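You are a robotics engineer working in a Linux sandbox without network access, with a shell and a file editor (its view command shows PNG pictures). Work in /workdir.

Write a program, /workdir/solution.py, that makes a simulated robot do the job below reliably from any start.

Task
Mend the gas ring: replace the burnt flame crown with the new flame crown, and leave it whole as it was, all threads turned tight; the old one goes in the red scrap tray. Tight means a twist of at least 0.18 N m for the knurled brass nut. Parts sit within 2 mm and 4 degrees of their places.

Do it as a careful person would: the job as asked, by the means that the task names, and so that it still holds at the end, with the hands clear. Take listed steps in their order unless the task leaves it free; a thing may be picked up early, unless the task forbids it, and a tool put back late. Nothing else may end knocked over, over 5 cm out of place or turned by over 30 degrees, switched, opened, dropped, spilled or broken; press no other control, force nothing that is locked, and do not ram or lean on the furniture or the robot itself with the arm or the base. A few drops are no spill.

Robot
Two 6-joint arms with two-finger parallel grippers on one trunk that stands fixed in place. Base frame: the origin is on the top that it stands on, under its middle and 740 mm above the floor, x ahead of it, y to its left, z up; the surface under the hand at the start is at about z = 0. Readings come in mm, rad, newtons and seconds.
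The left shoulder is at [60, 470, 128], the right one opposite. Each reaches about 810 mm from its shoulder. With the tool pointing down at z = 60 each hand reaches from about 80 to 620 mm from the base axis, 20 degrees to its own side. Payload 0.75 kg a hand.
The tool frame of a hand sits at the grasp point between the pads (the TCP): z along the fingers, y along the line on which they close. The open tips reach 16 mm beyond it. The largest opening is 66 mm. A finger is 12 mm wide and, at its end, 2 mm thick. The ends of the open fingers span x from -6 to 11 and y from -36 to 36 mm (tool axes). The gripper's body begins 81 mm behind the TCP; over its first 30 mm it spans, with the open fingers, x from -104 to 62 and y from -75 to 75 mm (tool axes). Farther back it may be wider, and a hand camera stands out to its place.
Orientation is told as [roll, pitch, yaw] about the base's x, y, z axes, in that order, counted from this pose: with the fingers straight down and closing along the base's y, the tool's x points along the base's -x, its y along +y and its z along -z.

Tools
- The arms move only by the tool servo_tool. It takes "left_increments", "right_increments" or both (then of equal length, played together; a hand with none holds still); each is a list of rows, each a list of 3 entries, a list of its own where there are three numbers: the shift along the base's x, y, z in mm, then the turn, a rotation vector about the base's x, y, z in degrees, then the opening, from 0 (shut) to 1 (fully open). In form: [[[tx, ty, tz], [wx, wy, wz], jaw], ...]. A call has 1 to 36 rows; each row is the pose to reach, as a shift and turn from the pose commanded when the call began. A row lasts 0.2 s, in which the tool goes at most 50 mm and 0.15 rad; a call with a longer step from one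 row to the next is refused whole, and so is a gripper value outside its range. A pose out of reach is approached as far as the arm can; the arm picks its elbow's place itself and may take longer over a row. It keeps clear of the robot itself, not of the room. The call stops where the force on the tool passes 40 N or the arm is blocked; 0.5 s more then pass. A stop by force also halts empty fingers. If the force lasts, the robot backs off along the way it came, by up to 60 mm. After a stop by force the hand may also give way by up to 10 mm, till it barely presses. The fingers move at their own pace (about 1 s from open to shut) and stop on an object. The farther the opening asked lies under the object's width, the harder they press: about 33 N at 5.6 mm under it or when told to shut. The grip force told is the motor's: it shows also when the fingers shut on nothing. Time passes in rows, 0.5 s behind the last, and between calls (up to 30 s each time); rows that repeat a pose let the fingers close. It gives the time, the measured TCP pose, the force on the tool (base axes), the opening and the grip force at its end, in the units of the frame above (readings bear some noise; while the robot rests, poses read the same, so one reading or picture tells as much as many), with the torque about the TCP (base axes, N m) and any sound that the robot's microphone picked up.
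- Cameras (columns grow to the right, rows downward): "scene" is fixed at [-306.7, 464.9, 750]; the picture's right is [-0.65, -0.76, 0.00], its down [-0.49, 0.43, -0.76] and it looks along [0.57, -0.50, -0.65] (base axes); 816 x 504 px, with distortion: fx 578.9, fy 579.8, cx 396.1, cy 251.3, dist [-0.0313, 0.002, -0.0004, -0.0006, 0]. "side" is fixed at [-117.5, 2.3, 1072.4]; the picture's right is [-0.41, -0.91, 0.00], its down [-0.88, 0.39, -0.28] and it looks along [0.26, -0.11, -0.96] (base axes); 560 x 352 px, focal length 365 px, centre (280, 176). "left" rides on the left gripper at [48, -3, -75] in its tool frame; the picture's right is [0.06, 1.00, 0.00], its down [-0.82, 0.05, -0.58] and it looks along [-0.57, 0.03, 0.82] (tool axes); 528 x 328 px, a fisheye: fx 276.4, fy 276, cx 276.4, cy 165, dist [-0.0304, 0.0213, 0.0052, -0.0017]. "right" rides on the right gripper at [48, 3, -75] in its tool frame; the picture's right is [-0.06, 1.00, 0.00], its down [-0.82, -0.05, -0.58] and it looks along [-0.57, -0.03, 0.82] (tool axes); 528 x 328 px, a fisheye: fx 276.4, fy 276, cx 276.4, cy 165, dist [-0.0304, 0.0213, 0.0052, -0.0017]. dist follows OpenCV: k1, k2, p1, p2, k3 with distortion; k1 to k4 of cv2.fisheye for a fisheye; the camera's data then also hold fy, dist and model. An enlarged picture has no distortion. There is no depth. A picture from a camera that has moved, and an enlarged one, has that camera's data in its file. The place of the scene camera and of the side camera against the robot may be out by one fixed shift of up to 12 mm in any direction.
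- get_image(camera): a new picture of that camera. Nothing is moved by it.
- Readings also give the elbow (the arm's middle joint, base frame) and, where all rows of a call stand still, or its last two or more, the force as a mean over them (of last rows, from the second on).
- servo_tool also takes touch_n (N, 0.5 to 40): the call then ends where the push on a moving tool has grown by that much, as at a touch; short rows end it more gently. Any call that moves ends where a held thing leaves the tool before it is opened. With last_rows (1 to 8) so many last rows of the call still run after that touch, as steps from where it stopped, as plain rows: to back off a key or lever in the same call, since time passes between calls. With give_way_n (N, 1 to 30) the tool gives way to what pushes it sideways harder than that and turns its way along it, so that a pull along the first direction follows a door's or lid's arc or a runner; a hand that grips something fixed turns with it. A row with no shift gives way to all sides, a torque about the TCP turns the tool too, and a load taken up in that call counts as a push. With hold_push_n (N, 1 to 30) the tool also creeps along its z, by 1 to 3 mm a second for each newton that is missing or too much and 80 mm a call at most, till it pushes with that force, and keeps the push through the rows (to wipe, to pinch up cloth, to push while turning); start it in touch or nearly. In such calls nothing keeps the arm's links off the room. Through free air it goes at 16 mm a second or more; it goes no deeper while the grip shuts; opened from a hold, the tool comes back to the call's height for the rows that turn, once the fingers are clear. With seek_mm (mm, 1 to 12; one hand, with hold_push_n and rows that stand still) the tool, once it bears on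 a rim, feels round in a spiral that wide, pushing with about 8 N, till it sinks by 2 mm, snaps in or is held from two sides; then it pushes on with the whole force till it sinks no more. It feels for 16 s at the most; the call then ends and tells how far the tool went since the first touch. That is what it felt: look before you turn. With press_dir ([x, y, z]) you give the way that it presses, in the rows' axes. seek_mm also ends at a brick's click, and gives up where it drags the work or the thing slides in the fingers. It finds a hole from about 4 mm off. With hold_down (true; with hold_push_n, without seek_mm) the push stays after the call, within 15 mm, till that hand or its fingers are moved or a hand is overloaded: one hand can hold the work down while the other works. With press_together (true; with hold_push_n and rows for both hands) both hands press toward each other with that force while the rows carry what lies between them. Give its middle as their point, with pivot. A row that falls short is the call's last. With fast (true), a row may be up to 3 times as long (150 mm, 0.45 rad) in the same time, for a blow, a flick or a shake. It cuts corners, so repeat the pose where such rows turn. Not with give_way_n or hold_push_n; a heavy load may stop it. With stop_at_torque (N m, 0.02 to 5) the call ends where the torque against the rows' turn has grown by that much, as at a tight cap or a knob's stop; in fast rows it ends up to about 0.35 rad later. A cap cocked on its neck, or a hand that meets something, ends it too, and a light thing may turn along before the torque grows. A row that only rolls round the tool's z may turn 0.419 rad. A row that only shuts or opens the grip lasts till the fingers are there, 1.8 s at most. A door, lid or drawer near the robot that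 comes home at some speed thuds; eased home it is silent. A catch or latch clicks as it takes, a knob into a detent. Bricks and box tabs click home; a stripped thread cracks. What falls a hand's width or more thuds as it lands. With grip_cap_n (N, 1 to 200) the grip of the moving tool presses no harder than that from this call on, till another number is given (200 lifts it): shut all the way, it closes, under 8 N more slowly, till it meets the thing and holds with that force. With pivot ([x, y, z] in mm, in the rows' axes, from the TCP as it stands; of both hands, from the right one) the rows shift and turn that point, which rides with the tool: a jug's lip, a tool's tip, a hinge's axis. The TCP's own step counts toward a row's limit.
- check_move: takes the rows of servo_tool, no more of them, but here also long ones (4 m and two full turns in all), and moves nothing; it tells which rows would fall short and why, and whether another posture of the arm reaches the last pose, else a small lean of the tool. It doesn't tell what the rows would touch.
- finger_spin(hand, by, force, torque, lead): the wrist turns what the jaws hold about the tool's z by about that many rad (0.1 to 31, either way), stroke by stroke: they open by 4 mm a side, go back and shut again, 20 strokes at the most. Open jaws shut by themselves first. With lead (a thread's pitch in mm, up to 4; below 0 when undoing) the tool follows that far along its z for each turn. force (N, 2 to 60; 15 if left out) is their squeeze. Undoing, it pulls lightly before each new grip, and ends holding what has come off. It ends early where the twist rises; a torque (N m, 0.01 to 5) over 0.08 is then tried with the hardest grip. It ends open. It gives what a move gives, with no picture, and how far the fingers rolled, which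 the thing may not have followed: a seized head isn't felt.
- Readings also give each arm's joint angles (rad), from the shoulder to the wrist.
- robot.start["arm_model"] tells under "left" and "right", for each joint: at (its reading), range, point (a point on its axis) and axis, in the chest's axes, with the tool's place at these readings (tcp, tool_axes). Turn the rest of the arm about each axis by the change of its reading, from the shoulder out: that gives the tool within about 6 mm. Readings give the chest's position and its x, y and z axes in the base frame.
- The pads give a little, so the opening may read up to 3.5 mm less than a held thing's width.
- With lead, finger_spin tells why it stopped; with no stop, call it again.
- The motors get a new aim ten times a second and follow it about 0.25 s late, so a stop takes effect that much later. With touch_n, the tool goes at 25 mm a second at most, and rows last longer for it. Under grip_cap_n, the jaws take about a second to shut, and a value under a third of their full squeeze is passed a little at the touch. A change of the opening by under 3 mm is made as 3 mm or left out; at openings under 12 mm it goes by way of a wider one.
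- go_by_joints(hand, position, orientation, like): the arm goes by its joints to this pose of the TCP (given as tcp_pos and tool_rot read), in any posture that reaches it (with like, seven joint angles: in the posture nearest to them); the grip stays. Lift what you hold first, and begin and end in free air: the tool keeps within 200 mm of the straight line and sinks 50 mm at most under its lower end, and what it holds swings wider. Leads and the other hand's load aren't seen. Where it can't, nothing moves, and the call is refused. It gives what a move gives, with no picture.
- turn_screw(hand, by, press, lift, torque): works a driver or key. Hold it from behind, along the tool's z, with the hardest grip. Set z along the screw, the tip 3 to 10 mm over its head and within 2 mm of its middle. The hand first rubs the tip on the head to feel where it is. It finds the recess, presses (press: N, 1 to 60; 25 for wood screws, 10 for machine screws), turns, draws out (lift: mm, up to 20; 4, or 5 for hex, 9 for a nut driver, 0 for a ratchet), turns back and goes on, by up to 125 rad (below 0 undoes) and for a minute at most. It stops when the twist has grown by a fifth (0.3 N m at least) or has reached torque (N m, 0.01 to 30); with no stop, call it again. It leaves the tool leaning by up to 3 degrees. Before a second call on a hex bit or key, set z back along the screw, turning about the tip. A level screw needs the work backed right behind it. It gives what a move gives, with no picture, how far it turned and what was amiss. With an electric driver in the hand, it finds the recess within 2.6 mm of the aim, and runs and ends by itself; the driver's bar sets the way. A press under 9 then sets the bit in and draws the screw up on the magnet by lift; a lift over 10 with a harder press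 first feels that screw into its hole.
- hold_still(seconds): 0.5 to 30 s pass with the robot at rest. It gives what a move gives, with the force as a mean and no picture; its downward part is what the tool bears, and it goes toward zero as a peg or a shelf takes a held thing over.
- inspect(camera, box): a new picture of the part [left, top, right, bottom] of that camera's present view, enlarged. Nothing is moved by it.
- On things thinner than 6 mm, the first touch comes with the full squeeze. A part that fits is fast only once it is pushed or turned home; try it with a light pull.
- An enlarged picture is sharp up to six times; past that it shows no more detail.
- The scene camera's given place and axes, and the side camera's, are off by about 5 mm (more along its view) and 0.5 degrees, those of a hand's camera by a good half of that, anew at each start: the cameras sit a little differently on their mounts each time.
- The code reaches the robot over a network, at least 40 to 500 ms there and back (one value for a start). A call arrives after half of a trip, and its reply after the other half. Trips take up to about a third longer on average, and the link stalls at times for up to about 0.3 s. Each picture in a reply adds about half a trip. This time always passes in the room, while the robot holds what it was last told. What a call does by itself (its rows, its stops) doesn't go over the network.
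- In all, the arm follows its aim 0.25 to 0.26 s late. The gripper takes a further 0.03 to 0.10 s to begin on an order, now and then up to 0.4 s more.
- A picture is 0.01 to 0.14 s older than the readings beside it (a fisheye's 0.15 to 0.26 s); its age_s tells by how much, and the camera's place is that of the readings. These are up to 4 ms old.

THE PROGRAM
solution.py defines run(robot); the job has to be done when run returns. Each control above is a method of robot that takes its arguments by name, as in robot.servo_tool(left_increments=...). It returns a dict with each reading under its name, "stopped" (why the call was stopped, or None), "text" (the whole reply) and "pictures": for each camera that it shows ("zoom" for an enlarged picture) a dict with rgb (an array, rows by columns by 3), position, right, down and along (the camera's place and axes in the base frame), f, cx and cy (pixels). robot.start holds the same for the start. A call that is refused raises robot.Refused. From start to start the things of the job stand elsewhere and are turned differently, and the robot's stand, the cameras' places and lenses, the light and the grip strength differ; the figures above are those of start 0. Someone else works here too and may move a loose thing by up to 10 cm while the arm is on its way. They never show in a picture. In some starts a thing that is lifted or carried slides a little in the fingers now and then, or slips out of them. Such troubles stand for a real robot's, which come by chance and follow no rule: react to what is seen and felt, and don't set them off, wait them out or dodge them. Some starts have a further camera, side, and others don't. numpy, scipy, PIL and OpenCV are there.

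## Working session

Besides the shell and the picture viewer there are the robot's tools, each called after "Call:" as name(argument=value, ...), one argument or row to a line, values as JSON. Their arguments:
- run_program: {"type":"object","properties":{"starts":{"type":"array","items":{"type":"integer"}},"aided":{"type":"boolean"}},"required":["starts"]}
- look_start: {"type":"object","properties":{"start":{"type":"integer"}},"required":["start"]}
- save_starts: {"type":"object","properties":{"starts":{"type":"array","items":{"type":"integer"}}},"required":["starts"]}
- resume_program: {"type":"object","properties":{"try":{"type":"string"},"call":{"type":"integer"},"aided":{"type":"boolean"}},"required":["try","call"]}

Start 0 reads:
time_s: 0.0
left_tcp_pos: [345.7, 70.5, 238.1]
left_tool_rot: [0.019, 0.014, -0.005]
left_wrist_force: [-0.4, 0.1, 0.6]
left_moment: [0.01, 0.04, 0.01]
left_width: 65.9
left_grasp_force: 0.1
left_joint angles: [0.949, 0.553, 0.0, 0.728, 0.0, 1.883, 0.942]
left_elbow: [181.0, 300.9, 351.9]
right_tcp_pos: [388.2, -267.3, 239.6]
right_tool_rot: [-0.01, 0.019, 0.002]
right_wrist_force: [-0.7, 0.2, 0.4]
right_moment: [0.02, 0.02, 0.02]
right_width: 65.9
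right_grasp_force: 0.0
right_joint angles: [0.552, 0.106, 0.0, 1.401, 0.002, 1.658, 0.55]
right_elbow: [136.9, -422.0, 420.0]
chest position: [-0.1, 0.2, 127.9]
chest axes: [[1.0, 0.0, 0.0], [0.0, 1.0, 0.0], [0.0, 0.0, 1.0]]
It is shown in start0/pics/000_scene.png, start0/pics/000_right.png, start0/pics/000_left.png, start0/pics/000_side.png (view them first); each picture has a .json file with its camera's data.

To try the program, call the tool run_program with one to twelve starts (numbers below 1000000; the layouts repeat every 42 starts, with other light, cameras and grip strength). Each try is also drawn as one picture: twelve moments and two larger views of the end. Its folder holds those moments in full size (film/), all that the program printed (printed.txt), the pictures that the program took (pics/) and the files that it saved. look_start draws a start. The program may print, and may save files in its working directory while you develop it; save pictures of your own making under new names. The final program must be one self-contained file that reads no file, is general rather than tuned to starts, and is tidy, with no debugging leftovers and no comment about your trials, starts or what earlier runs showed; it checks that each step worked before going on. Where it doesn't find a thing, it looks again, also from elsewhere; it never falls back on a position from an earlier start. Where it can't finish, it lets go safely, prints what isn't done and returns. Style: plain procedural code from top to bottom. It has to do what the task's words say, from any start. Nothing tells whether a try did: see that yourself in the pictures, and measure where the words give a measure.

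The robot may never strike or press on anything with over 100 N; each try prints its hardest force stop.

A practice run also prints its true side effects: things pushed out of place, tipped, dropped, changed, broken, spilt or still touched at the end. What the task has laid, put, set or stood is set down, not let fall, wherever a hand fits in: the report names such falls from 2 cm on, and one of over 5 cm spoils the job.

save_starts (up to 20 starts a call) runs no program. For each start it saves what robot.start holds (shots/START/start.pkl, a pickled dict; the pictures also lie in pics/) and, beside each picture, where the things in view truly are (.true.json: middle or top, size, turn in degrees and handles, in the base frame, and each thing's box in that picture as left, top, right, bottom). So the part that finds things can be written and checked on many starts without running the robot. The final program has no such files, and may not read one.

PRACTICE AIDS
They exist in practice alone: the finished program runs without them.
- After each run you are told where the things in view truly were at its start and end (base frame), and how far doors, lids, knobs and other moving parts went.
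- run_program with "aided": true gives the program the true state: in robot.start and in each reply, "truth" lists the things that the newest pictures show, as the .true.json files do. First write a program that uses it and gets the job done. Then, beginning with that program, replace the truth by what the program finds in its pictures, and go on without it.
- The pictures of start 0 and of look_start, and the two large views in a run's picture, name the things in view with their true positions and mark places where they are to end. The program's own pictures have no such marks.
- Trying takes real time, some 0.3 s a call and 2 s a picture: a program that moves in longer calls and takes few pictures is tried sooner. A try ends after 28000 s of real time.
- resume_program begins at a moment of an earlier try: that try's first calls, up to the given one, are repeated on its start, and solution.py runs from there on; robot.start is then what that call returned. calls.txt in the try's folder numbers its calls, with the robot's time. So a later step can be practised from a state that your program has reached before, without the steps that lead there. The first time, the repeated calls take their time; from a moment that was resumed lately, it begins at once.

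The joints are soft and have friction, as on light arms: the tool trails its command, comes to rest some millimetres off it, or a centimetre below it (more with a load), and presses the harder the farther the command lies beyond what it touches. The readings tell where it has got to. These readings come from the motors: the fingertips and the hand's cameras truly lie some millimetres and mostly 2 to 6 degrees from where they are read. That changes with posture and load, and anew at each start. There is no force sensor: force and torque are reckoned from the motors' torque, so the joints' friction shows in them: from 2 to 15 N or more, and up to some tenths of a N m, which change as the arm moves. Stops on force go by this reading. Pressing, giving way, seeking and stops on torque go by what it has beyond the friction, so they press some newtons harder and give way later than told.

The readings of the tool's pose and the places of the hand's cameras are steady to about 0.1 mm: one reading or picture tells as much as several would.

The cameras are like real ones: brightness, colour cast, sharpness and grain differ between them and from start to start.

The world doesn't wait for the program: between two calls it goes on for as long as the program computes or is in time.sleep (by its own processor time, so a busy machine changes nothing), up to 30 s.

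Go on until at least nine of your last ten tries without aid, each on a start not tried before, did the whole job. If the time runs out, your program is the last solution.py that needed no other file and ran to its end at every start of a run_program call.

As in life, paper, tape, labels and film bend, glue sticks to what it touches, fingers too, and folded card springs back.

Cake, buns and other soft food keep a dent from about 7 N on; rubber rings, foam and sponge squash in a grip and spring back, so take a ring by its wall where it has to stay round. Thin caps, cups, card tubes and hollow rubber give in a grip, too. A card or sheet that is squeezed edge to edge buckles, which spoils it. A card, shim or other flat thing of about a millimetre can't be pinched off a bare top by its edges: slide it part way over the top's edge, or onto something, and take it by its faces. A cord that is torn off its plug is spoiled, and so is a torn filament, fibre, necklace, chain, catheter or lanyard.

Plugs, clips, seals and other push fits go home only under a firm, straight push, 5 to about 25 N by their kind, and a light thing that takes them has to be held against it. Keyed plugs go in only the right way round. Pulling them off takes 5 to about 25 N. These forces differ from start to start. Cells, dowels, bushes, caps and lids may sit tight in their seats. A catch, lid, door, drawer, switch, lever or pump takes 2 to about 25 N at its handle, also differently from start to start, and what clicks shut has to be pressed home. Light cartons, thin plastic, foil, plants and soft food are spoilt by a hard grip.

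```bash
cd /workdir; ls -laR . | head -60; for f in start0/pics/*.json; do echo $f; cat $f; echo; done
```

```text
.:
total 16
drwxr-xr-x  4 agent agent 4096 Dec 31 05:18 .
drwxr-xr-x 22 root  root  4096 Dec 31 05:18 ..
drwxr-xr-x  2 agent agent 4096 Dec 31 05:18 pics
drwxr-xr-x  3 agent agent 4096 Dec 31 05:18 start0

./pics:
total 8
drwxr-xr-x 2 agent agent 4096 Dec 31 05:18 .
drwxr-xr-x 4 agent agent 4096 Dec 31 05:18 ..

./start0:
total 12
drwxr-xr-x 3 agent agent 4096 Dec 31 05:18 .
drwxr-xr-x 4 agent agent 4096 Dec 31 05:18 ..
drwxr-xr-x 2 agent agent 4096 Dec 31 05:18 pics

./start0/pics:
total 1332
drwxr-xr-x 2 agent agent   4096 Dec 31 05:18 .
drwxr-xr-x 3 agent agent   4096 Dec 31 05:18 ..
-rw-r--r-- 1 agent agent    271 Jan  1  1970 000_left.json
-rw-r--r-- 1 agent agent 259763 Jan  1  1970 000_left.png
-rw-r--r-- 1 agent agent    274 Jan  1  1970 000_right.json
-rw-r--r-- 1 agent agent 286909 Jan  1  1970 000_right.png
-rw-r--r-- 1 agent agent    275 Jan  1  1970 000_scene.json
-rw-r--r-- 1 agent agent 490161 Jan  1  1970 000_scene.png
-rw-r--r-- 1 agent agent    196 Jan  1  1970 000_side.json
-rw-r--r-- 1 agent agent 293889 Jan  1  1970 000_side.png
start0/pics/000_left.json
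{"position": [300.2, 67.0, 312.4], "right": [-0.0523, 0.9985, 0.0183], "down": [0.8246, 0.0328, 0.5648], "along": [0.5633, 0.0446, -0.8251], "f": 276.4, "cx": 276.4, "cy": 165.0, "fy": 276.0, "dist": [-0.0304, 0.0213, 0.0052, -0.0017], "model": "fisheye", "age_s": 0.251}
start0/pics/000_right.json
{"position": [342.7, -263.8, 314.7], "right": [0.0585, 0.9983, -0.0124], "down": [0.8274, -0.0415, 0.5601], "along": [0.5586, -0.043, -0.8283], "f": 276.4, "cx": 276.4, "cy": 165.0, "fy": 276.0, "dist": [-0.0304, 0.0213, 0.0052, -0.0017], "model": "fisheye", "age_s": 0.205}
start0/pics/000_scene.json
{"position": [-306.7, 464.9, 750.0], "right": [-0.6537, -0.7568, 0.0], "down": [-0.4927, 0.4256, -0.7591], "along": [0.5744, -0.4962, -0.651], "f": 578.9, "cx": 396.1, "cy": 251.3, "fy": 579.8, "dist": [-0.0313, 0.002, -0.0004, -0.0006, 0], "model": "radial", "age_s": 0.119}
start0/pics/000_side.json
{"position": [-117.5, 2.3, 1072.4], "right": [-0.4059, -0.9139, 0.0], "down": [-0.8768, 0.3894, -0.2822], "along": [0.2579, -0.1146, -0.9594], "f": 365.1, "cx": 280.0, "cy": 176.0, "age_s": 0.111}
```

View /workdir/start0/pics/000_scene.png

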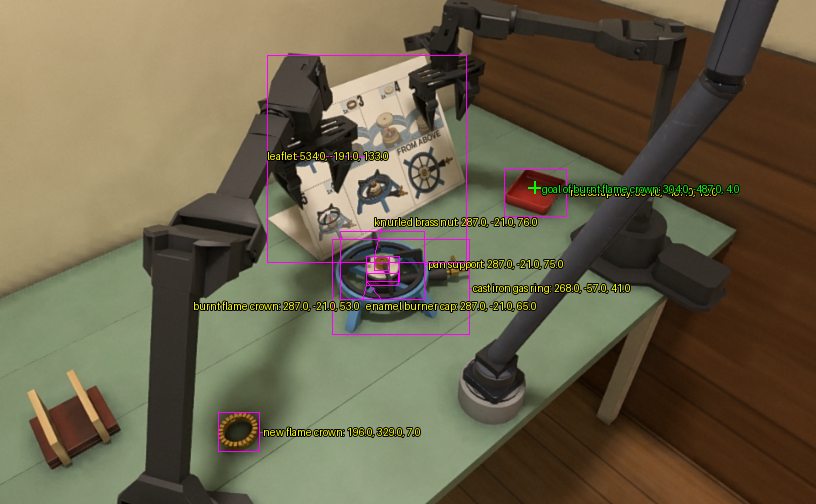

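View /workdir/start0/pics/000_right.png

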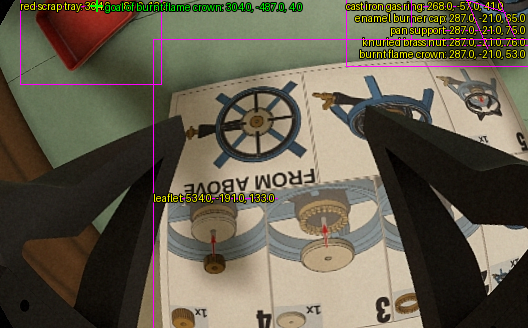

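View /workdir/start0/pics/000_left.png

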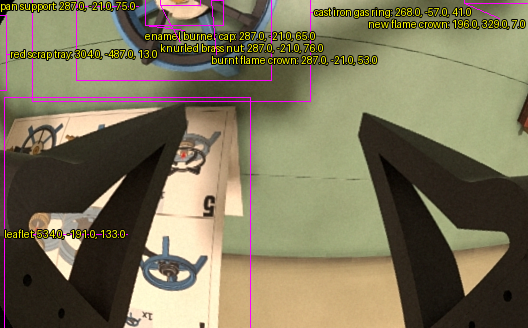

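View /workdir/start0/pics/000_side.png

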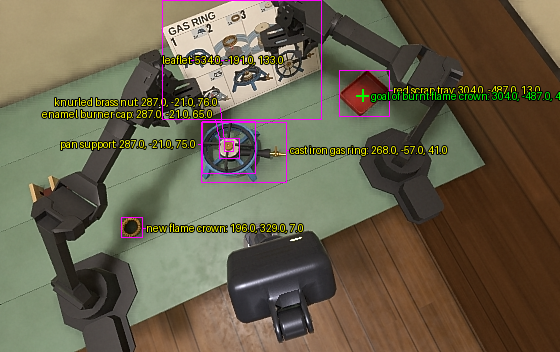

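Call:
save_starts(
  starts=[0,1,2,3,4,5,6,7,8,9,10,11,12,13,14,15,16,17,18,19],
)

```text
shots/0: start.pkl, pics/000_scene.true.json, pics/000_right.true.json, pics/000_left.true.json, pics/000_side.true.json
shots/1: start.pkl, pics/000_scene.true.json, pics/000_right.true.json, pics/000_left.true.json, pics/000_side.true.json
shots/2: start.pkl, pics/000_scene.true.json, pics/000_right.true.json, pics/000_left.true.json, pics/000_side.true.json
shots/3: start.pkl, pics/000_scene.true.json, pics/000_right.true.json, pics/000_left.true.json, pics/000_side.true.json
shots/4: start.pkl, pics/000_scene.true.json, pics/000_right.true.json, pics/000_left.true.json, pics/000_side.true.json
shots/5: start.pkl, pics/000_scene.true.json, pics/000_right.true.json, pics/000_left.true.json, pics/000_side.true.json
shots/6: start.pkl, pics/000_scene.true.json, pics/000_right.true.json, pics/000_left.true.json, pics/000_side.true.json
shots/7: start.pkl, pics/000_scene.true.json, pics/000_right.true.json, pics/000_left.true.json, pics/000_side.true.json
shots/8: start.pkl, pics/000_scene.true.json, pics/000_right.true.json, pics/000_left.true.json, pics/000_side.true.json
shots/9: start.pkl, pics/000_scene.true.json, pics/000_right.true.json, pics/000_left.true.json, pics/000_side.true.json
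shots/10: start.pkl, pics/000_scene.true.json, pics/000_right.true.json, pics/000_left.true.json, pics/000_side.true.json
shots/11: start.pkl, pics/000_scene.true.json, pics/000_right.true.json, pics/000_left.true.json, pics/000_side.true.json
shots/12: start.pkl, pics/000_scene.true.json, pics/000_right.true.json, pics/000_left.true.json, pics/000_side.true.json
shots/13: start.pkl, pics/000_scene.true.json, pics/000_right.true.json, pics/000_left.true.json, pics/000_side.true.json
shots/14: start.pkl, pics/000_scene.true.json, pics/000_right.true.json, pics/000_left.true.json, pics/000_side.true.json
shots/15: start.pkl, pics/000_scene.true.json, pics/000_right.true.json, pics/000_left.true.json, pics/000_side.true.json
shots/16: start.pkl, pics/000_scene.true.json, pics/000_right.true.json, pics/000_left.true.json, pics/000_side.true.json
shots/17: start.pkl, pics/000_scene.true.json, pics/000_right.true.json, pics/000_left.true.json, pics/000_side.true.json
shots/18: start.pkl, pics/000_scene.true.json, pics/000_right.true.json, pics/000_left.true.json, pics/000_side.true.json
shots/19: start.pkl, pics/000_scene.true.json, pics/000_right.true.json, pics/000_left.true.json, pics/000_side.true.json
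```

```bash
cd /workdir; nproc; free -g; python3 -c "import cv2, numpy, scipy; print(cv2.__version__, numpy.__version__, scipy.__version__)"; python3 --version; pip list 2>/dev/null | head -50
```

```text
2
               total        used        free      shared  buff/cache   available
Mem:               3           0           3           0           0           3
Swap:              0           0           0
4.12.0 2.3.5 1.16.1
Python 3.13.15
```

Call:
save_starts(
  starts=[20,21,22,23,24,25,26,27,28,29],
)

```text
shots/20: start.pkl, pics/000_scene.true.json, pics/000_right.true.json, pics/000_left.true.json, pics/000_side.true.json
shots/21: start.pkl, pics/000_scene.true.json, pics/000_right.true.json, pics/000_left.true.json, pics/000_side.true.json
shots/22: start.pkl, pics/000_scene.true.json, pics/000_right.true.json, pics/000_left.true.json, pics/000_side.true.json
shots/23: start.pkl, pics/000_scene.true.json, pics/000_right.true.json, pics/000_left.true.json, pics/000_side.true.json
shots/24: start.pkl, pics/000_scene.true.json, pics/000_right.true.json, pics/000_left.true.json, pics/000_side.true.json
shots/25: start.pkl, pics/000_scene.true.json, pics/000_right.true.json, pics/000_left.true.json, pics/000_side.true.json
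shots/26: start.pkl, pics/000_scene.true.json, pics/000_right.true.json, pics/000_left.true.json, pics/000_side.true.json
shots/27: start.pkl, pics/000_scene.true.json, pics/000_right.true.json, pics/000_left.true.json, pics/000_side.true.json
shots/28: start.pkl, pics/000_scene.true.json, pics/000_right.true.json, pics/000_left.true.json, pics/000_side.true.json
shots/29: start.pkl, pics/000_scene.true.json, pics/000_right.true.json, pics/000_left.true.json, pics/000_side.true.json
```

```bash
cd /workdir; ls shots/0 shots/0/pics; cat shots/0/pics/000_scene.true.json; echo; python3 -c "
import pickle
s=pickle.load(open('shots/0/start.pkl','rb'))
for k,v in s.items():
    if k=='pictures':
        for c,p in v.items(): print(c,{a:(b if a!='rgb' else b.shape) for a,b in p.items()})
    else: print(k,repr(v))
"
```

```text
shots/0:
pics
start.pkl

shots/0/pics:
000_left.json
000_left.png
000_left.true.json
000_right.json
000_right.png
000_right.true.json
000_scene.json
000_scene.png
000_scene.true.json
000_side.json
000_side.png
000_side.true.json
{"time_s": 0.0, "things": [{"name": "cast iron gas ring", "centre": [268.0, -57.0, 41.0], "size": [252.0, 171.0, 81.0], "yaw": -117.0, "tilt": 0, "foot_top_z": [0.0, 81.0], "box": [332, 239, 469, 334]}, {"name": "new flame crown", "centre": [196.0, 329.0, 7.0], "size": [56.0, 56.0, 14.0], "yaw": 173.0, "tilt": 0, "foot_top_z": [0.0, 14.0], "box": [218, 412, 259, 451]}, {"name": "enamel burner cap", "centre": [287.0, -21.0, 65.0], "size": [60.0, 60.0, 9.0], "yaw": -117.0, "tilt": 0, "foot_top_z": [60.0, 69.0], "box": [366, 256, 399, 281]}, {"name": "pan support", "centre": [287.0, -21.0, 75.0], "size": [150.0, 150.0, 38.0], "yaw": -117.0, "tilt": 0, "foot_top_z": [56.0, 94.0], "box": [340, 231, 424, 299]}, {"name": "knurled brass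 nut", "centre": [287.0, -21.0, 76.0], "size": [26.0, 26.0, 13.0], "yaw": -117.0, "tilt": 0, "foot_top_z": [69.0, 82.0], "box": [374, 256, 389, 270]}, {"name": "burnt flame crown", "centre": [287.0, -21.0, 53.0], "size": [56.0, 56.0, 14.0], "yaw": -117.0, "tilt": 0, "foot_top_z": [46.0, 60.0], "box": [366, 273, 398, 285]}, {"name": "scrap", "top": [304.0, -487.0, 4.0], "size": [124.0, 94.0], "yaw": -72.0}, {"name": "leaflet", "centre": [534.0, -191.0, 133.0], "size": [420.0, 193.0, 265.0], "yaw": -88.0, "tilt": 0, "foot_top_z": [0.0, 265.0], "box": [267, 55, 466, 262]}, {"name": "red scrap tray", "centre": [304.0, -487.0, 13.0], "size": [130.0, 100.0, 25.0], "yaw": -72.0, "tilt": 0, "foot_top_z": [0.0, 25.0], "box": [504, 169, 566, 216]}]}
stopped None
text 'time_s: 0.0\nleft_tcp_pos: [345.7, 70.5, 238.1]\nleft_tool_rot: [0.019, 0.014, -0.005]\nleft_wrist_force: [-0.4, 0.1, 0.6]\nleft_moment: [0.01, 0.04, 0.01]\nleft_width: 65.9\nleft_grasp_force: 0.1\nleft_joint angles: [0.949, 0.553, 0.0, 0.728, 0.0, 1.883, 0.942]\nleft_elbow: [181.0, 300.9, 351.9]\nright_tcp_pos: [388.2, -267.3, 239.6]\nright_tool_rot: [-0.01, 0.019, 0.002]\nright_wrist_force: [-0.7, 0.2, 0.4]\nright_moment: [0.02, 0.02, 0.02]\nright_width: 65.9\nright_grasp_force: 0.0\nright_joint angles: [0.552, 0.106, 0.0, 1.401, 0.002, 1.658, 0.55]\nright_elbow: [136.9, -422.0, 420.0]\nchest position: [-0.1, 0.2, 127.9]\nchest axes: [[1.0, 0.0, 0.0], [0.0, 1.0, 0.0], [0.0, 0.0, 1.0]]'
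time_s 0.0
left_tcp_pos [345.7, 70.5, 238.1]
left_tool_rot [0.019, 0.014, -0.005]
left_wrist_force [-0.4, 0.1, 0.6]
left_moment [0.01, 0.04, 0.01]
left_width 65.9
left_grasp_force 0.1
left_joint angles [0.949, 0.553, 0.0, 0.728, 0.0, 1.883, 0.942]
left_elbow [181.0, 300.9, 351.9]
right_tcp_pos [388.2, -267.3, 239.6]
right_tool_rot [-0.01, 0.019, 0.002]
right_wrist_force [-0.7, 0.2, 0.4]
right_moment [0.02, 0.02, 0.02]
right_width 65.9
right_grasp_force 0.0
right_joint angles [0.552, 0.106, 0.0, 1.401, 0.002, 1.658, 0.55]
right_elbow [136.9, -422.0, 420.0]
chest position [-0.1, 0.2, 127.9]
chest axes [[1.0, 0.0, 0.0], [0.0, 1.0, 0.0], [0.0, 0.0, 1.0]]
scene {'position': array([-306.7,  464.9,  750. ]), 'right': array([-0.6537, -0.7568,  0.    ]), 'down': array([-0.4927,  0.4256, -0.7591]), 'along': array([ 0.5744, -0.4962, -0.651 ]), 'f': 578.9, 'cx': 396.1, 'cy': 251.3, 'fy': 579.8, 'dist': array([-0.0313,  0.002 , -0.0004, -0.0006,  0.    ]), 'model': 'radial', 'age_s': 0.119, 'rgb': (504, 816, 3)}
right {'position': array([ 342.7, -263.8,  314.7]), 'right': array([ 0.0585,  0.9983, -0.0124]), 'down': array([ 0.8274, -0.0415,  0.5601]), 'along': array([ 0.5586, -0.043 , -0.8283]), 'f': 276.4, 'cx': 276.4, 'cy': 165.0, 'fy': 276.0, 'dist': array([-0.0304,  0.0213,  0.0052, -0.0017]), 'model': 'fisheye', 'age_s': 0.205, 'rgb': (328, 528, 3)}
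left {'position': array([300.2,  67. , 312.4]), 'right': array([-0.0523,  0.9985,  0.0183]), 'down': array([0.8246, 0.0328, 0.5648]), 'along': array([ 0.5633,  0.0446, -0.8251]), 'f': 276.4, 'cx': 276.4, 'cy': 165.0, 'fy': 276.0, 'dist': array([-0.0304,  0.0213,  0.0052, -0.0017]), 'model': 'fisheye', 'age_s': 0.251, 'rgb': (328, 528, 3)}
side {'position': array([-117.5,    2.3, 1072.4]), 'right': array([-0.4059, -0.9139,  0.    ]), 'down': array([-0.8768,  0.3894, -0.2822]), 'along': array([ 0.2579, -0.1146, -0.9594]), 'f': 365.1, 'cx': 280.0, 'cy': 176.0, 'age_s': 0.111, 'rgb': (352, 560, 3)}
arm_model {'left': {'at': [0.94963, 0.55344, 0.00017, 0.72798, 0.00052, 1.88391, 0.94283], 'range': [[-3.05433, 3.05433], [-1.81514, 1.22173], [0.0, 0.0], [0.03491, 3.10669], [-3.05433, 3.05433], [-1.8326, 2.19911], [-3.05433, 3.05433]], 'point': [[60.0, 470.0, -48.0], [60.0, 470.0, 0.0], [60.0, 470.0, 0.0], [181.3, 300.6, 224.0], [292.8, 144.7, 281.0], [348.6, 66.8, 309.6], [347.1, 68.8, 204.9]], 'axis': [[0.0, 0.0, -1.0], [0.8132, 0.582, 0.0], [0.0, 0.0, 0.0], [0.8132, 0.582, 0.0], [-0.5578, 0.7793, -0.2854], [0.8133, 0.5819, -0.0005], [0.0142, -0.0189, 0.9997]], 'slides': [False, False, False, False, False, False, False], 'tcp': [345.8, 70.6, 109.9], 'tool_axes': [[-0.9999, 0.006, 0.0136], [0.0063, 0.9998, 0.0189], [-0.0134, 0.0189, -0.9997]]}, 'right': {'at': [0.55205, 0.10577, 0.0, 1.4008, 0.00192, 1.65719, 0.5496], 'range': [[-3.05433, 3.05433], [-1.81514, 1.22173], [0.0, 0.0], [0.03491, 3.10669], [-3.05433, 3.05433], [-1.8326, 2.19911], [-3.05433, 3.05433]], 'point': [[60.0, -470.0, -48.0], [60.0, -470.0, 0.0], [60.0, -470.0, 0.0], [137.4, -422.3, 292.1], [307.3, -317.7, 304.9], [392.3, -265.3, 311.3], [390.2, -266.4, 206.6]], 'axis': [[0.0, 0.0, 1.0], [-0.5245, 0.8514, 0.0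], [0.0, 0.0, 0.0], [-0.5245, 0.8514, 0.0], [0.8497, 0.5234, 0.0642], [-0.5246, 0.8514, 0.0019], [-0.0199, -0.0101, -0.9998]], 'slides': [False, False, False, False, False, False, False], 'tcp': [388.4, -267.3, 111.6], 'tool_axes': [[-0.9998, -0.0017, 0.0191], [-0.0019, 0.9999, -0.01], [-0.0191, -0.0101, -0.9998]]}}
```

```bash
cd /workdir; mkdir -p dev; cat > dev/table.py <<'E'
import pickle, json, glob
for s in range(30):
    st=pickle.load(open(f'shots/{s}/start.pkl','rb'))
    th={}
    for f in glob.glob(f'shots/{s}/pics/*.true.json'):
        for t in json.load(open(f))['things']: th[t['name']]=t
    print(s, list(st['pictures']), st['pictures']['scene']['position'], st['left_tcp_pos'], st['right_tcp_pos'], st['chest position'])
    for n in sorted(th):
        t=th[n]; print('    ',n,t.get('centre',t.get('top')),t['size'],t['yaw'],t.get('foot_top_z'))
E
python3 dev/table.py | head -150
```

```text
0 ['scene', 'right', 'left', 'side'] [-306.7  464.9  750. ] [345.7, 70.5, 238.1] [388.2, -267.3, 239.6] [-0.1, 0.2, 127.9]
     burnt flame crown [287.0, -21.0, 53.0] [56.0, 56.0, 14.0] -117.0 [46.0, 60.0]
     cast iron gas ring [268.0, -57.0, 41.0] [252.0, 171.0, 81.0] -117.0 [0.0, 81.0]
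     enamel burner cap [287.0, -21.0, 65.0] [60.0, 60.0, 9.0] -117.0 [60.0, 69.0]
     knurled brass nut [287.0, -21.0, 76.0] [26.0, 26.0, 13.0] -117.0 [69.0, 82.0]
     leaflet [534.0, -191.0, 133.0] [420.0, 193.0, 265.0] -88.0 [0.0, 265.0]
     new flame crown [196.0, 329.0, 7.0] [56.0, 56.0, 14.0] 173.0 [0.0, 14.0]
     pan support [287.0, -21.0, 75.0] [150.0, 150.0, 38.0] -117.0 [56.0, 94.0]
     red scrap tray [304.0, -487.0, 13.0] [130.0, 100.0, 25.0] -72.0 [0.0, 25.0]
     scrap [304.0, -487.0, 4.0] [124.0, 94.0] -72.0 None
1 ['scene', 'right', 'left', 'side'] [-384.4 -470.5  880.1] [396.4, 468.9, 301.0] [328.0, -319.6, 308.6] [0.1, -0.1, 128.0]
     burnt flame crown [286.0, -91.0, 53.0] [56.0, 56.0, 14.0] -98.0 [46.0, 60.0]
     cast iron gas ring [280.0, -131.0, 41.0] [252.0, 171.0, 81.0] -98.0 [0.0, 81.0]
     draining block [310.0, 610.0, 10.0] [100.0, 90.0, 20.0] -90.0 [0.0, 20.0]
     enamel burner cap [286.0, -91.0, 65.0] [60.0, 60.0, 9.0] -98.0 [60.0, 69.0]
     knurled brass nut [286.0, -91.0, 76.0] [26.0, 26.0, 13.0] -98.0 [69.0, 82.0]
     leaflet [532.0, -10.0, 133.0] [420.0, 193.0, 265.0] -93.0 [0.0, 265.0]
     new flame crown [109.0, 45.0, 7.0] [56.0, 56.0, 14.0] 32.0 [0.0, 14.0]
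     pan support [286.0, -91.0, 75.0] [150.0, 150.0, 38.0] -98.0 [56.0, 94.0]
     red scrap tray [260.0, -417.0, 13.0] [130.0, 100.0, 25.0] -100.0 [0.0, 25.0]
     scrap [260.0, -417.0, 4.0] [124.0, 94.0] -100.0 None
     short mould end [310.0, 638.0, 35.0] [112.0, 10.0, 53.0] 0.0 [8.0, 61.0]
2 ['scene', 'right', 'left', 'side'] [-466.5  737.7 1368.9] [335.2, 110.5, 238.4] [309.3, -170.4, 278.9] [-0.0, 0.1, 128.1]
     burnt flame crown [267.0, -26.0, 53.0] [56.0, 56.0, 14.0] -98.0 [46.0, 60.0]
     cast iron gas ring [261.0, -66.0, 41.0] [252.0, 171.0, 81.0] -98.0 [0.0, 81.0]
     enamel burner cap [267.0, -26.0, 65.0] [60.0, 60.0, 9.0] -98.0 [60.0, 69.0]
     knurled brass nut [267.0, -26.0, 76.0] [26.0, 26.0, 13.0] -98.0 [69.0, 82.0]
     leaflet [559.0, 15.0, 133.0] [420.0, 193.0, 265.0] -82.0 [0.0, 265.0]
     new flame crown [176.0, 185.0, 7.0] [56.0, 56.0, 14.0] -41.0 [0.0, 14.0]
     pan support [267.0, -26.0, 75.0] [150.0, 150.0, 38.0] -98.0 [56.0, 94.0]
     red scrap tray [491.0, -404.0, 13.0] [130.0, 100.0, 25.0] -62.0 [0.0, 25.0]
     scrap [491.0, -404.0, 4.0] [124.0, 94.0] -62.0 None
3 ['scene', 'right', 'left', 'side'] [-435.2  828.8 1463.7] [281.6, 215.2, 299.3] [345.7, -63.7, 238.1] [-0.1, -0.1, 127.9]
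     burnt flame crown [265.0, 102.0, 53.0] [56.0, 56.0, 14.0] -62.0 [46.0, 60.0]
     cast iron gas ring [284.0, 66.0, 41.0] [252.0, 171.0, 81.0] -62.0 [0.0, 81.0]
     enamel burner cap [265.0, 102.0, 65.0] [60.0, 60.0, 9.0] -62.0 [60.0, 69.0]
     knurled brass nut [265.0, 102.0, 76.0] [26.0, 26.0, 13.0] -62.0 [69.0, 82.0]
     leaflet [574.0, 25.0, 133.0] [420.0, 193.0, 265.0] -87.0 [0.0, 265.0]
     new flame crown [213.0, 369.0, 7.0] [56.0, 56.0, 14.0] -106.0 [0.0, 14.0]
     pan support [265.0, 102.0, 75.0] [150.0, 150.0, 38.0] -62.0 [56.0, 94.0]
     red scrap tray [461.0, -372.0, 13.0] [130.0, 100.0, 25.0] -63.0 [0.0, 25.0]
     scrap [461.0, -372.0, 4.0] [124.0, 94.0] -63.0 None
4 ['scene', 'right', 'left', 'side'] [601.4 558.4 756.7] [304.9, 178.6, 239.7] [332.6, -112.9, 238.2] [-0.2, 0.1, 128.1]
     burnt flame crown [277.0, 59.0, 53.0] [56.0, 56.0, 14.0] -145.0 [46.0, 60.0]
     cast iron gas ring [244.0, 36.0, 41.0] [252.0, 171.0, 81.0] -145.0 [0.0, 81.0]
     enamel burner cap [277.0, 59.0, 65.0] [60.0, 60.0, 9.0] -145.0 [60.0, 69.0]
     knurled brass nut [277.0, 59.0, 76.0] [26.0, 26.0, 13.0] -145.0 [69.0, 82.0]
     leaflet [598.0, -120.0, 133.0] [420.0, 193.0, 265.0] -83.0 [0.0, 265.0]
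     new flame crown [311.0, 325.0, 7.0] [56.0, 56.0, 14.0] 26.0 [0.0, 14.0]
     pan support [277.0, 59.0, 75.0] [150.0, 150.0, 38.0] -145.0 [56.0, 94.0]
     red scrap tray [331.0, -389.0, 13.0] [130.0, 100.0, 25.0] -126.0 [0.0, 25.0]
     scrap [331.0, -389.0, 4.0] [124.0, 94.0] -126.0 None
5 ['scene', 'right', 'left', 'side'] [-291.5 -514.1  620.7] [267.1, 110.5, 281.5] [304.9, -177.1, 239.2] [0.1, -0.0, 127.8]
     burnt flame crown [262.0, -21.0, 53.0] [56.0, 56.0, 14.0] -103.0 [46.0, 60.0]
     cast iron gas ring [253.0, -60.0, 41.0] [252.0, 171.0, 81.0] -103.0 [0.0, 81.0]
     enamel burner cap [262.0, -21.0, 65.0] [60.0, 60.0, 9.0] -103.0 [60.0, 69.0]
     knurled brass nut [262.0, -21.0, 76.0] [26.0, 26.0, 13.0] -103.0 [69.0, 82.0]
     leaflet [575.0, 110.0, 133.0] [420.0, 193.0, 265.0] -92.0 [0.0, 265.0]
     new flame crown [307.0, 263.0, 7.0] [56.0, 56.0, 14.0] 130.0 [0.0, 14.0]
     pan support [262.0, -21.0, 75.0] [150.0, 150.0, 38.0] -103.0 [56.0, 94.0]
     red scrap tray [434.0, -307.0, 13.0] [130.0, 100.0, 25.0] -57.0 [0.0, 25.0]
     scrap [434.0, -307.0, 4.0] [124.0, 94.0] -57.0 None
6 ['scene', 'right', 'left', 'side'] [125.5 656.9 640.5] [315.5, 159.1, 239.0] [319.7, -149.8, 239.4] [-0.0, -0.0, 128.0]
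     burnt flame crown [293.0, 17.0, 53.0] [56.0, 56.0, 14.0] -93.0 [46.0, 60.0]
     cast iron gas ring [291.0, -23.0, 41.0] [252.0, 171.0, 81.0] -93.0 [0.0, 81.0]
     enamel burner cap [293.0, 17.0, 65.0] [60.0, 60.0, 9.0] -93.0 [60.0, 69.0]
     knurled brass nut [293.0, 17.0, 76.0] [26.0, 26.0, 13.0] -93.0 [69.0, 82.0]
     leaflet [614.0, 35.0, 133.0] [420.0, 193.0, 265.0] -90.0 [0.0, 265.0]
     new flame crown [319.0, 269.0, 7.0] [56.0, 56.0, 14.0] -146.0 [0.0, 14.0]
     pan support [293.0, 17.0, 75.0] [150.0, 150.0, 38.0] -93.0 [56.0, 94.0]
     red scrap tray [266.0, -338.0, 13.0] [130.0, 100.0, 25.0] -54.0 [0.0, 25.0]
     scrap [266.0, -338.0, 4.0] [124.0, 94.0] -54.0 None
7 ['scene', 'right', 'left', 'side'] [ -9.4 540.2 865.7] [350.9, 227.1, 240.1] [337.1, -101.6, 238.7] [-0.0, 0.2, 128.1]
     burnt flame crown [256.0, 44.0, 53.0] [56.0, 56.0, 14.0] -24.0 [46.0, 60.0]
     cast iron gas ring [293.0, 27.0, 41.0] [252.0, 171.0, 81.0] -24.0 [0.0, 81.0]
     enamel burner cap [256.0, 44.0, 65.0] [60.0, 60.0, 9.0] -24.0 [60.0, 69.0]
     knurled brass nut [256.0, 44.0, 76.0] [26.0, 26.0, 13.0] -24.0 [69.0, 82.0]
     leaflet [618.0, -91.0, 133.0] [420.0, 193.0, 265.0] -90.0 [0.0, 265.0]
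     new flame crown [400.0, 341.0, 7.0] [56.0, 56.0, 14.0] 125.0 [0.0, 14.0]
     pan support [256.0, 44.0, 75.0] [150.0, 150.0, 38.0] -24.0 [56.0, 94.0]
     red scrap tray [431.0, -402.0, 13.0] [130.0, 100.0, 25.0] -65.0 [0.0, 25.0]
     scrap [431.0, -402.0, 4.0] [124.0, 94.0] -65.0 None
     short mould end [360.0, 582.0, 35.0] [112.0, 10.0, 53.0] 0.0 [8.0, 61.0]
8 ['scene', 'right', 'left', 'side'] [  27.2  950.6 1396. ] [347.9, 61.5, 237.7] [299.5, -188.0, 283.2] [-0.0, -0.0, 128.0]
     burnt flame crown [189.0, -37.0, 53.0] [56.0, 56.0, 14.0] -44.0 [46.0, 60.0]
     cast iron gas ring [218.0, -65.0, 41.0] [252.0, 171.0, 81.0] -44.0 [0.0, 81.0]
     enamel burner cap [189.0, -37.0, 65.0] [60.0, 60.0, 9.0] -44.0 [60.0, 69.0]
     knurled brass nut [189.0, -37.0, 76.0] [26.0, 26.0, 13.0] -44.0 [69.0, 82.0]
     leaflet [569.0, -122.0, 133.0] [420.0, 193.0, 265.0] -99.0 [0.0, 265.0]
     new flame crown [324.0, 211.0, 7.0] [56.0, 56.0, 14.0] 53.0 [0.0, 14.0]
     pan support [189.0, -37.0, 75.0] [150.0, 150.0, 38.0] -44.0 [56.0, 94.0]
     red scrap tray [292.0, -403.0, 13.0] [130.0, 100.0, 25.0] -85.0 [0.0, 25.0]
     scrap [292.0, -403.0, 4.0] [124.0, 94.0] -85.0 None
9 ['scene', 'right', 'left', 'side'] [-257.6  308.6  865.9] [285.4, 43.1, 260.8] [370.8, -291.8, 240.3] [-0.2, 0.1, 128.0]
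     burnt flame crown [208.0, -67.0, 53.0] [56.0, 56.0, 14.0] -39.0 [46.0, 60.0]
     cast iron gas ring [239.0, -92.0, 41.0] [252.0, 171.0, 81.0] -39.0 [0.0, 81.0]
     enamel burner cap [208.0, -67.0, 65.0] [60.0, 60.0, 9.0] -39.0 [60.0, 69.0]
     knurled brass nut [208.0, -67.0, 76.0] [26.0, 26.0, 13.0] -39.0 [69.0, 82.0]
     leaflet [516.0, -34.0, 133.0] [420.0, 193.0, 265.0] -89.0 [0.0, 265.0]
     new flame crown [326.0, 252.0, 7.0] [56.0, 56.0, 14.0] 57.0 [0.0, 14.0]
     pan support [208.0, -67.0, 75.0] [150.0, 150.0, 38.0] -39.0 [56.0, 94.0]
     red scrap tray [287.0, -430.0, 13.0] [130.0, 100.0, 25.0] -54.0 [0.0, 25.0]
     scrap [287.0, -430.0, 4.0] [124.0, 94.0] -54.0 None
10 ['scene', 'right', 'left', 'side'] [-149.5 -515.9  847.2] [332.3, 119.5, 239.1] [301.3, -183.4, 239.8] [0.0, -0.1, 128.1]
     burnt flame crown [301.0, -18.0, 53.0] [56.0, 56.0, 14.0] -123.0 [46.0, 60.0]
     cast iron gas ring [279.0, -52.0, 41.0] [252.0, 171.0, 81.0] -123.0 [0.0, 81.0]
     draining block [360.0, 510.0, 10.0] [100.0, 90.0, 20.0] -90.0 [0.0, 20.0]
     enamel burner cap [301.0, -18.0, 65.0] [60.0, 60.0, 9.0] -123.0 [60.0, 69.0]
     knurled brass nut [301.0, -18.0, 76.0] [26.0, 26.0, 13.0] -123.0 [69.0, 82.0]
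     leaflet [589.0, -185.0, 133.0] [420.0, 193.0, 265.0] -88.0 [0.0, 265.0]
     new flame crown [175.0, 206.0, 7.0] [56.0, 56.0, 14.0] -48.0 [0.0, 14.0]
     pan support [301.0, -18.0, 75.0] [150.0, 150.0, 38.0] -123.0 [56.0, 94.0]
     red scrap tray [238.0, -374.0, 13.0] [130.0, 100.0, 25.0] -75.0 [0.0, 25.0]
     scrap [238.0, -374.0, 4.0] [124.0, 94.0] -75.0 None
     short mould end [360.0, 482.0, 35.0] [112.0, 10.0, 53.0] 0.0 [8.0, 61.0]
11 ['scene', 'right', 'left', 'side'] [-504.7  594.3  939.2] [280.6, 66.3, 271.1] [282.3, -213.3, 313.4] [0.0, 0.1, 127.9]
     burnt flame crown [215.0, -29.0, 53.0] [56.0, 56.0, 14.0] -84.0 [46.0, 60.0]
     cast iron gas ring [220.0, -69.0, 41.0] [252.0, 171.0, 81.0] -84.0 [0.0, 81.0]
     enamel burner cap [215.0, -29.0, 65.0] [60.0, 60.0, 9.0] -84.0 [60.0, 69.0]
     knurled brass nut [215.0, -29.0, 76.0] [26.0, 26.0, 13.0] -84.0 [69.0, 82.0]
     leaflet [594.0, -178.0, 133.0] [420.0, 193.0, 265.0] -84.0 [0.0, 265.0]
     new flame crown [271.0, 281.0, 7.0] [56.0, 56.0, 14.0] -4.0 [0.0, 14.0]
     pan support [215.0, -29.0, 75.0] [150.0, 150.0, 38.0] -84.0 [56.0, 94.0]
     red scrap tray [407.0, -502.0, 13.0] [130.0, 100.0, 25.0] -55.0 [0.0, 25.0]
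     scrap [407.0, -502.0, 4.0] [124.0, 94.0] -55.0 None
12 ['scene', 'right', 'left', 'side'] [-176.6 -494.   780.3] [315.4, 159.8, 239.1] [340.0, -88.4, 238.4] [-0.1, 0.1, 128.0]
     burnt flame crown [248.0, 56.0, 53.0] [56.0, 56.0, 14.0] -64.0 [46.0, 60.0]
     cast iron gas ring [266.0, 20.0, 41.0] [252.0, 171.0, 81.0] -64.0 [0.0, 81.0]
     enamel burner cap [248.0, 56.0, 65.0] [60.0, 60.0, 9.0] -64.0 [60.0, 69.0]
     knurled brass nut [248.0, 56.0, 76.0] [26.0, 26.0, 13.0] -64.0 [69.0, 82.0]
     leaflet [565.0, -135.0, 133.0] [420.0, 193.0, 265.0] -88.0 [0.0, 265.0]
     new flame crown [363.0, 305.0, 7.0] [56.0, 56.0, 14.0] -120.0 [0.0, 14.0]
     pan support [248.0, 56.0, 75.0] [150.0, 150.0, 38.0] -64.0 [56.0, 94.0]
     red scrap tray [234.0, -285.0, 13.0] [130.0, 100.0, 25.0] -94.0 [0.0, 25.0]
     scrap [234.0, -285.0, 4.0] [124.0, 94.0] -94.0 None
13 ['scene', 'right', 'left', 'side'] [-352.6  437.2  628.3] [348.4, 56.0, 238.3] [412.3, -340.0, 240.3] [0.1, -0.1, 128.0]
     burnt flame crown [243.0, -89.0, 53.0] [56.0, 56.0, 14.0] -52.0 [46.0, 60.0]
     cast iron gas ring [268.0, -120.0, 41.0] [252.0, 171.0, 81.0] -52.0 [0.0, 81.0]
     enamel burner cap [243.0, -89.0, 65.0] [60.0, 60.0, 9.0] -52.0 [60.0, 69.0]
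     knurled brass nut [243.0, -89.0, 76.0] [26.0, 26.0, 13.0] -52.0 [69.0, 82.0]
     leaflet [571.0, 31.0, 133.0] [420.0, 193.0, 265.0] -83.0 [0.0, 265.0]
     new flame crown [359.0, 280.0, 7.0] [56.0, 56.0, 14.0] 157.0 [0.0, 14.0]
     pan support [243.0, -89.0, 75.0] [150.0, 150.0, 38.0] -52.0 [56.0, 94.0]
     red scrap tray [250.0, -422.0, 13.0] [130.0, 100.0, 25.0] -108.0 [0.0, 25.0]
     scrap [250.0, -422.0, 4.0] [124.0, 94.0] -108.0 None
14 ['scene', 'right', 'left', 'side'] [-226.8  380.9  898.4] [325.4, 136.8, 239.3] [326.1, -133.5, 238.5] [-0.0, -0.1, 128.0]
     burnt flame crown [262.0, 19.0, 53.0] [56.0, 56.0, 14.0] -68.0 [46.0, 60.0]
     cast iron gas ring [277.0, -18.0, 41.0] [252.0, 171.0, 81.0] -68.0 [0.0, 81.0]
     enamel burner cap [262.0, 19.0, 65.0] [60.0, 60.0, 9.0] -68.0 [60.0, 69.0]
     knurled brass nut [262.0, 19.0, 76.0] [26.0, 26.0, 13.0] -68.0 [69.0, 82.0]Traceback (most recent call last):
  File "/workdir/dev/table.py", line 9, in <module>
    t=th[n]; print('    ',n,t.get('centre',t.get('top')),t['size'],t['yaw'],t.get('foot_top_z'))
             ~~~~~^^^^^^^^^^^^^^^^^^^^^^^^^^^^^^^^^^^^^^^^^^^^^^^^^^^^^^^^^^^^^^^^^^^^^^^^^^^^^^
BrokenPipeError: [Errno 32] Broken pipe
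```

```bash
cd /workdir; cat > dev/mont.py <<'E'
import sys, cv2, numpy as np
out=sys.argv[1]; cols=int(sys.argv[2]); sc=float(sys.argv[3]); fs=sys.argv[4:]
ims=[cv2.imread(f) for f in fs]
ims=[cv2.resize(i,None,fx=sc,fy=sc,interpolation=cv2.INTER_AREA if sc<1 else cv2.INTER_CUBIC) for i in ims]
h=max(i.shape[0] for i in ims); w=max(i.shape[1] for i in ims)
rows=(len(ims)+cols-1)//cols
M=np.zeros((rows*h,cols*w,3),np.uint8)
for k,(i,f) in enumerate(zip(ims,fs)):
    r,c=divmod(k,cols); M[r*h:r*h+i.shape[0],c*w:c*w+i.shape[1]]=i
    cv2.putText(M,f[-34:],(c*w+3,r*h+12),cv2.FONT_HERSHEY_SIMPLEX,0.4,(0,255,255),1)
cv2.imwrite(out,M)
E
python3 dev/mont.py dev/m1.png 3 0.75 shots/{1,2,3,4,5,6,7,8,9}/pics/000_scene.png
```

```text
(no output)
```

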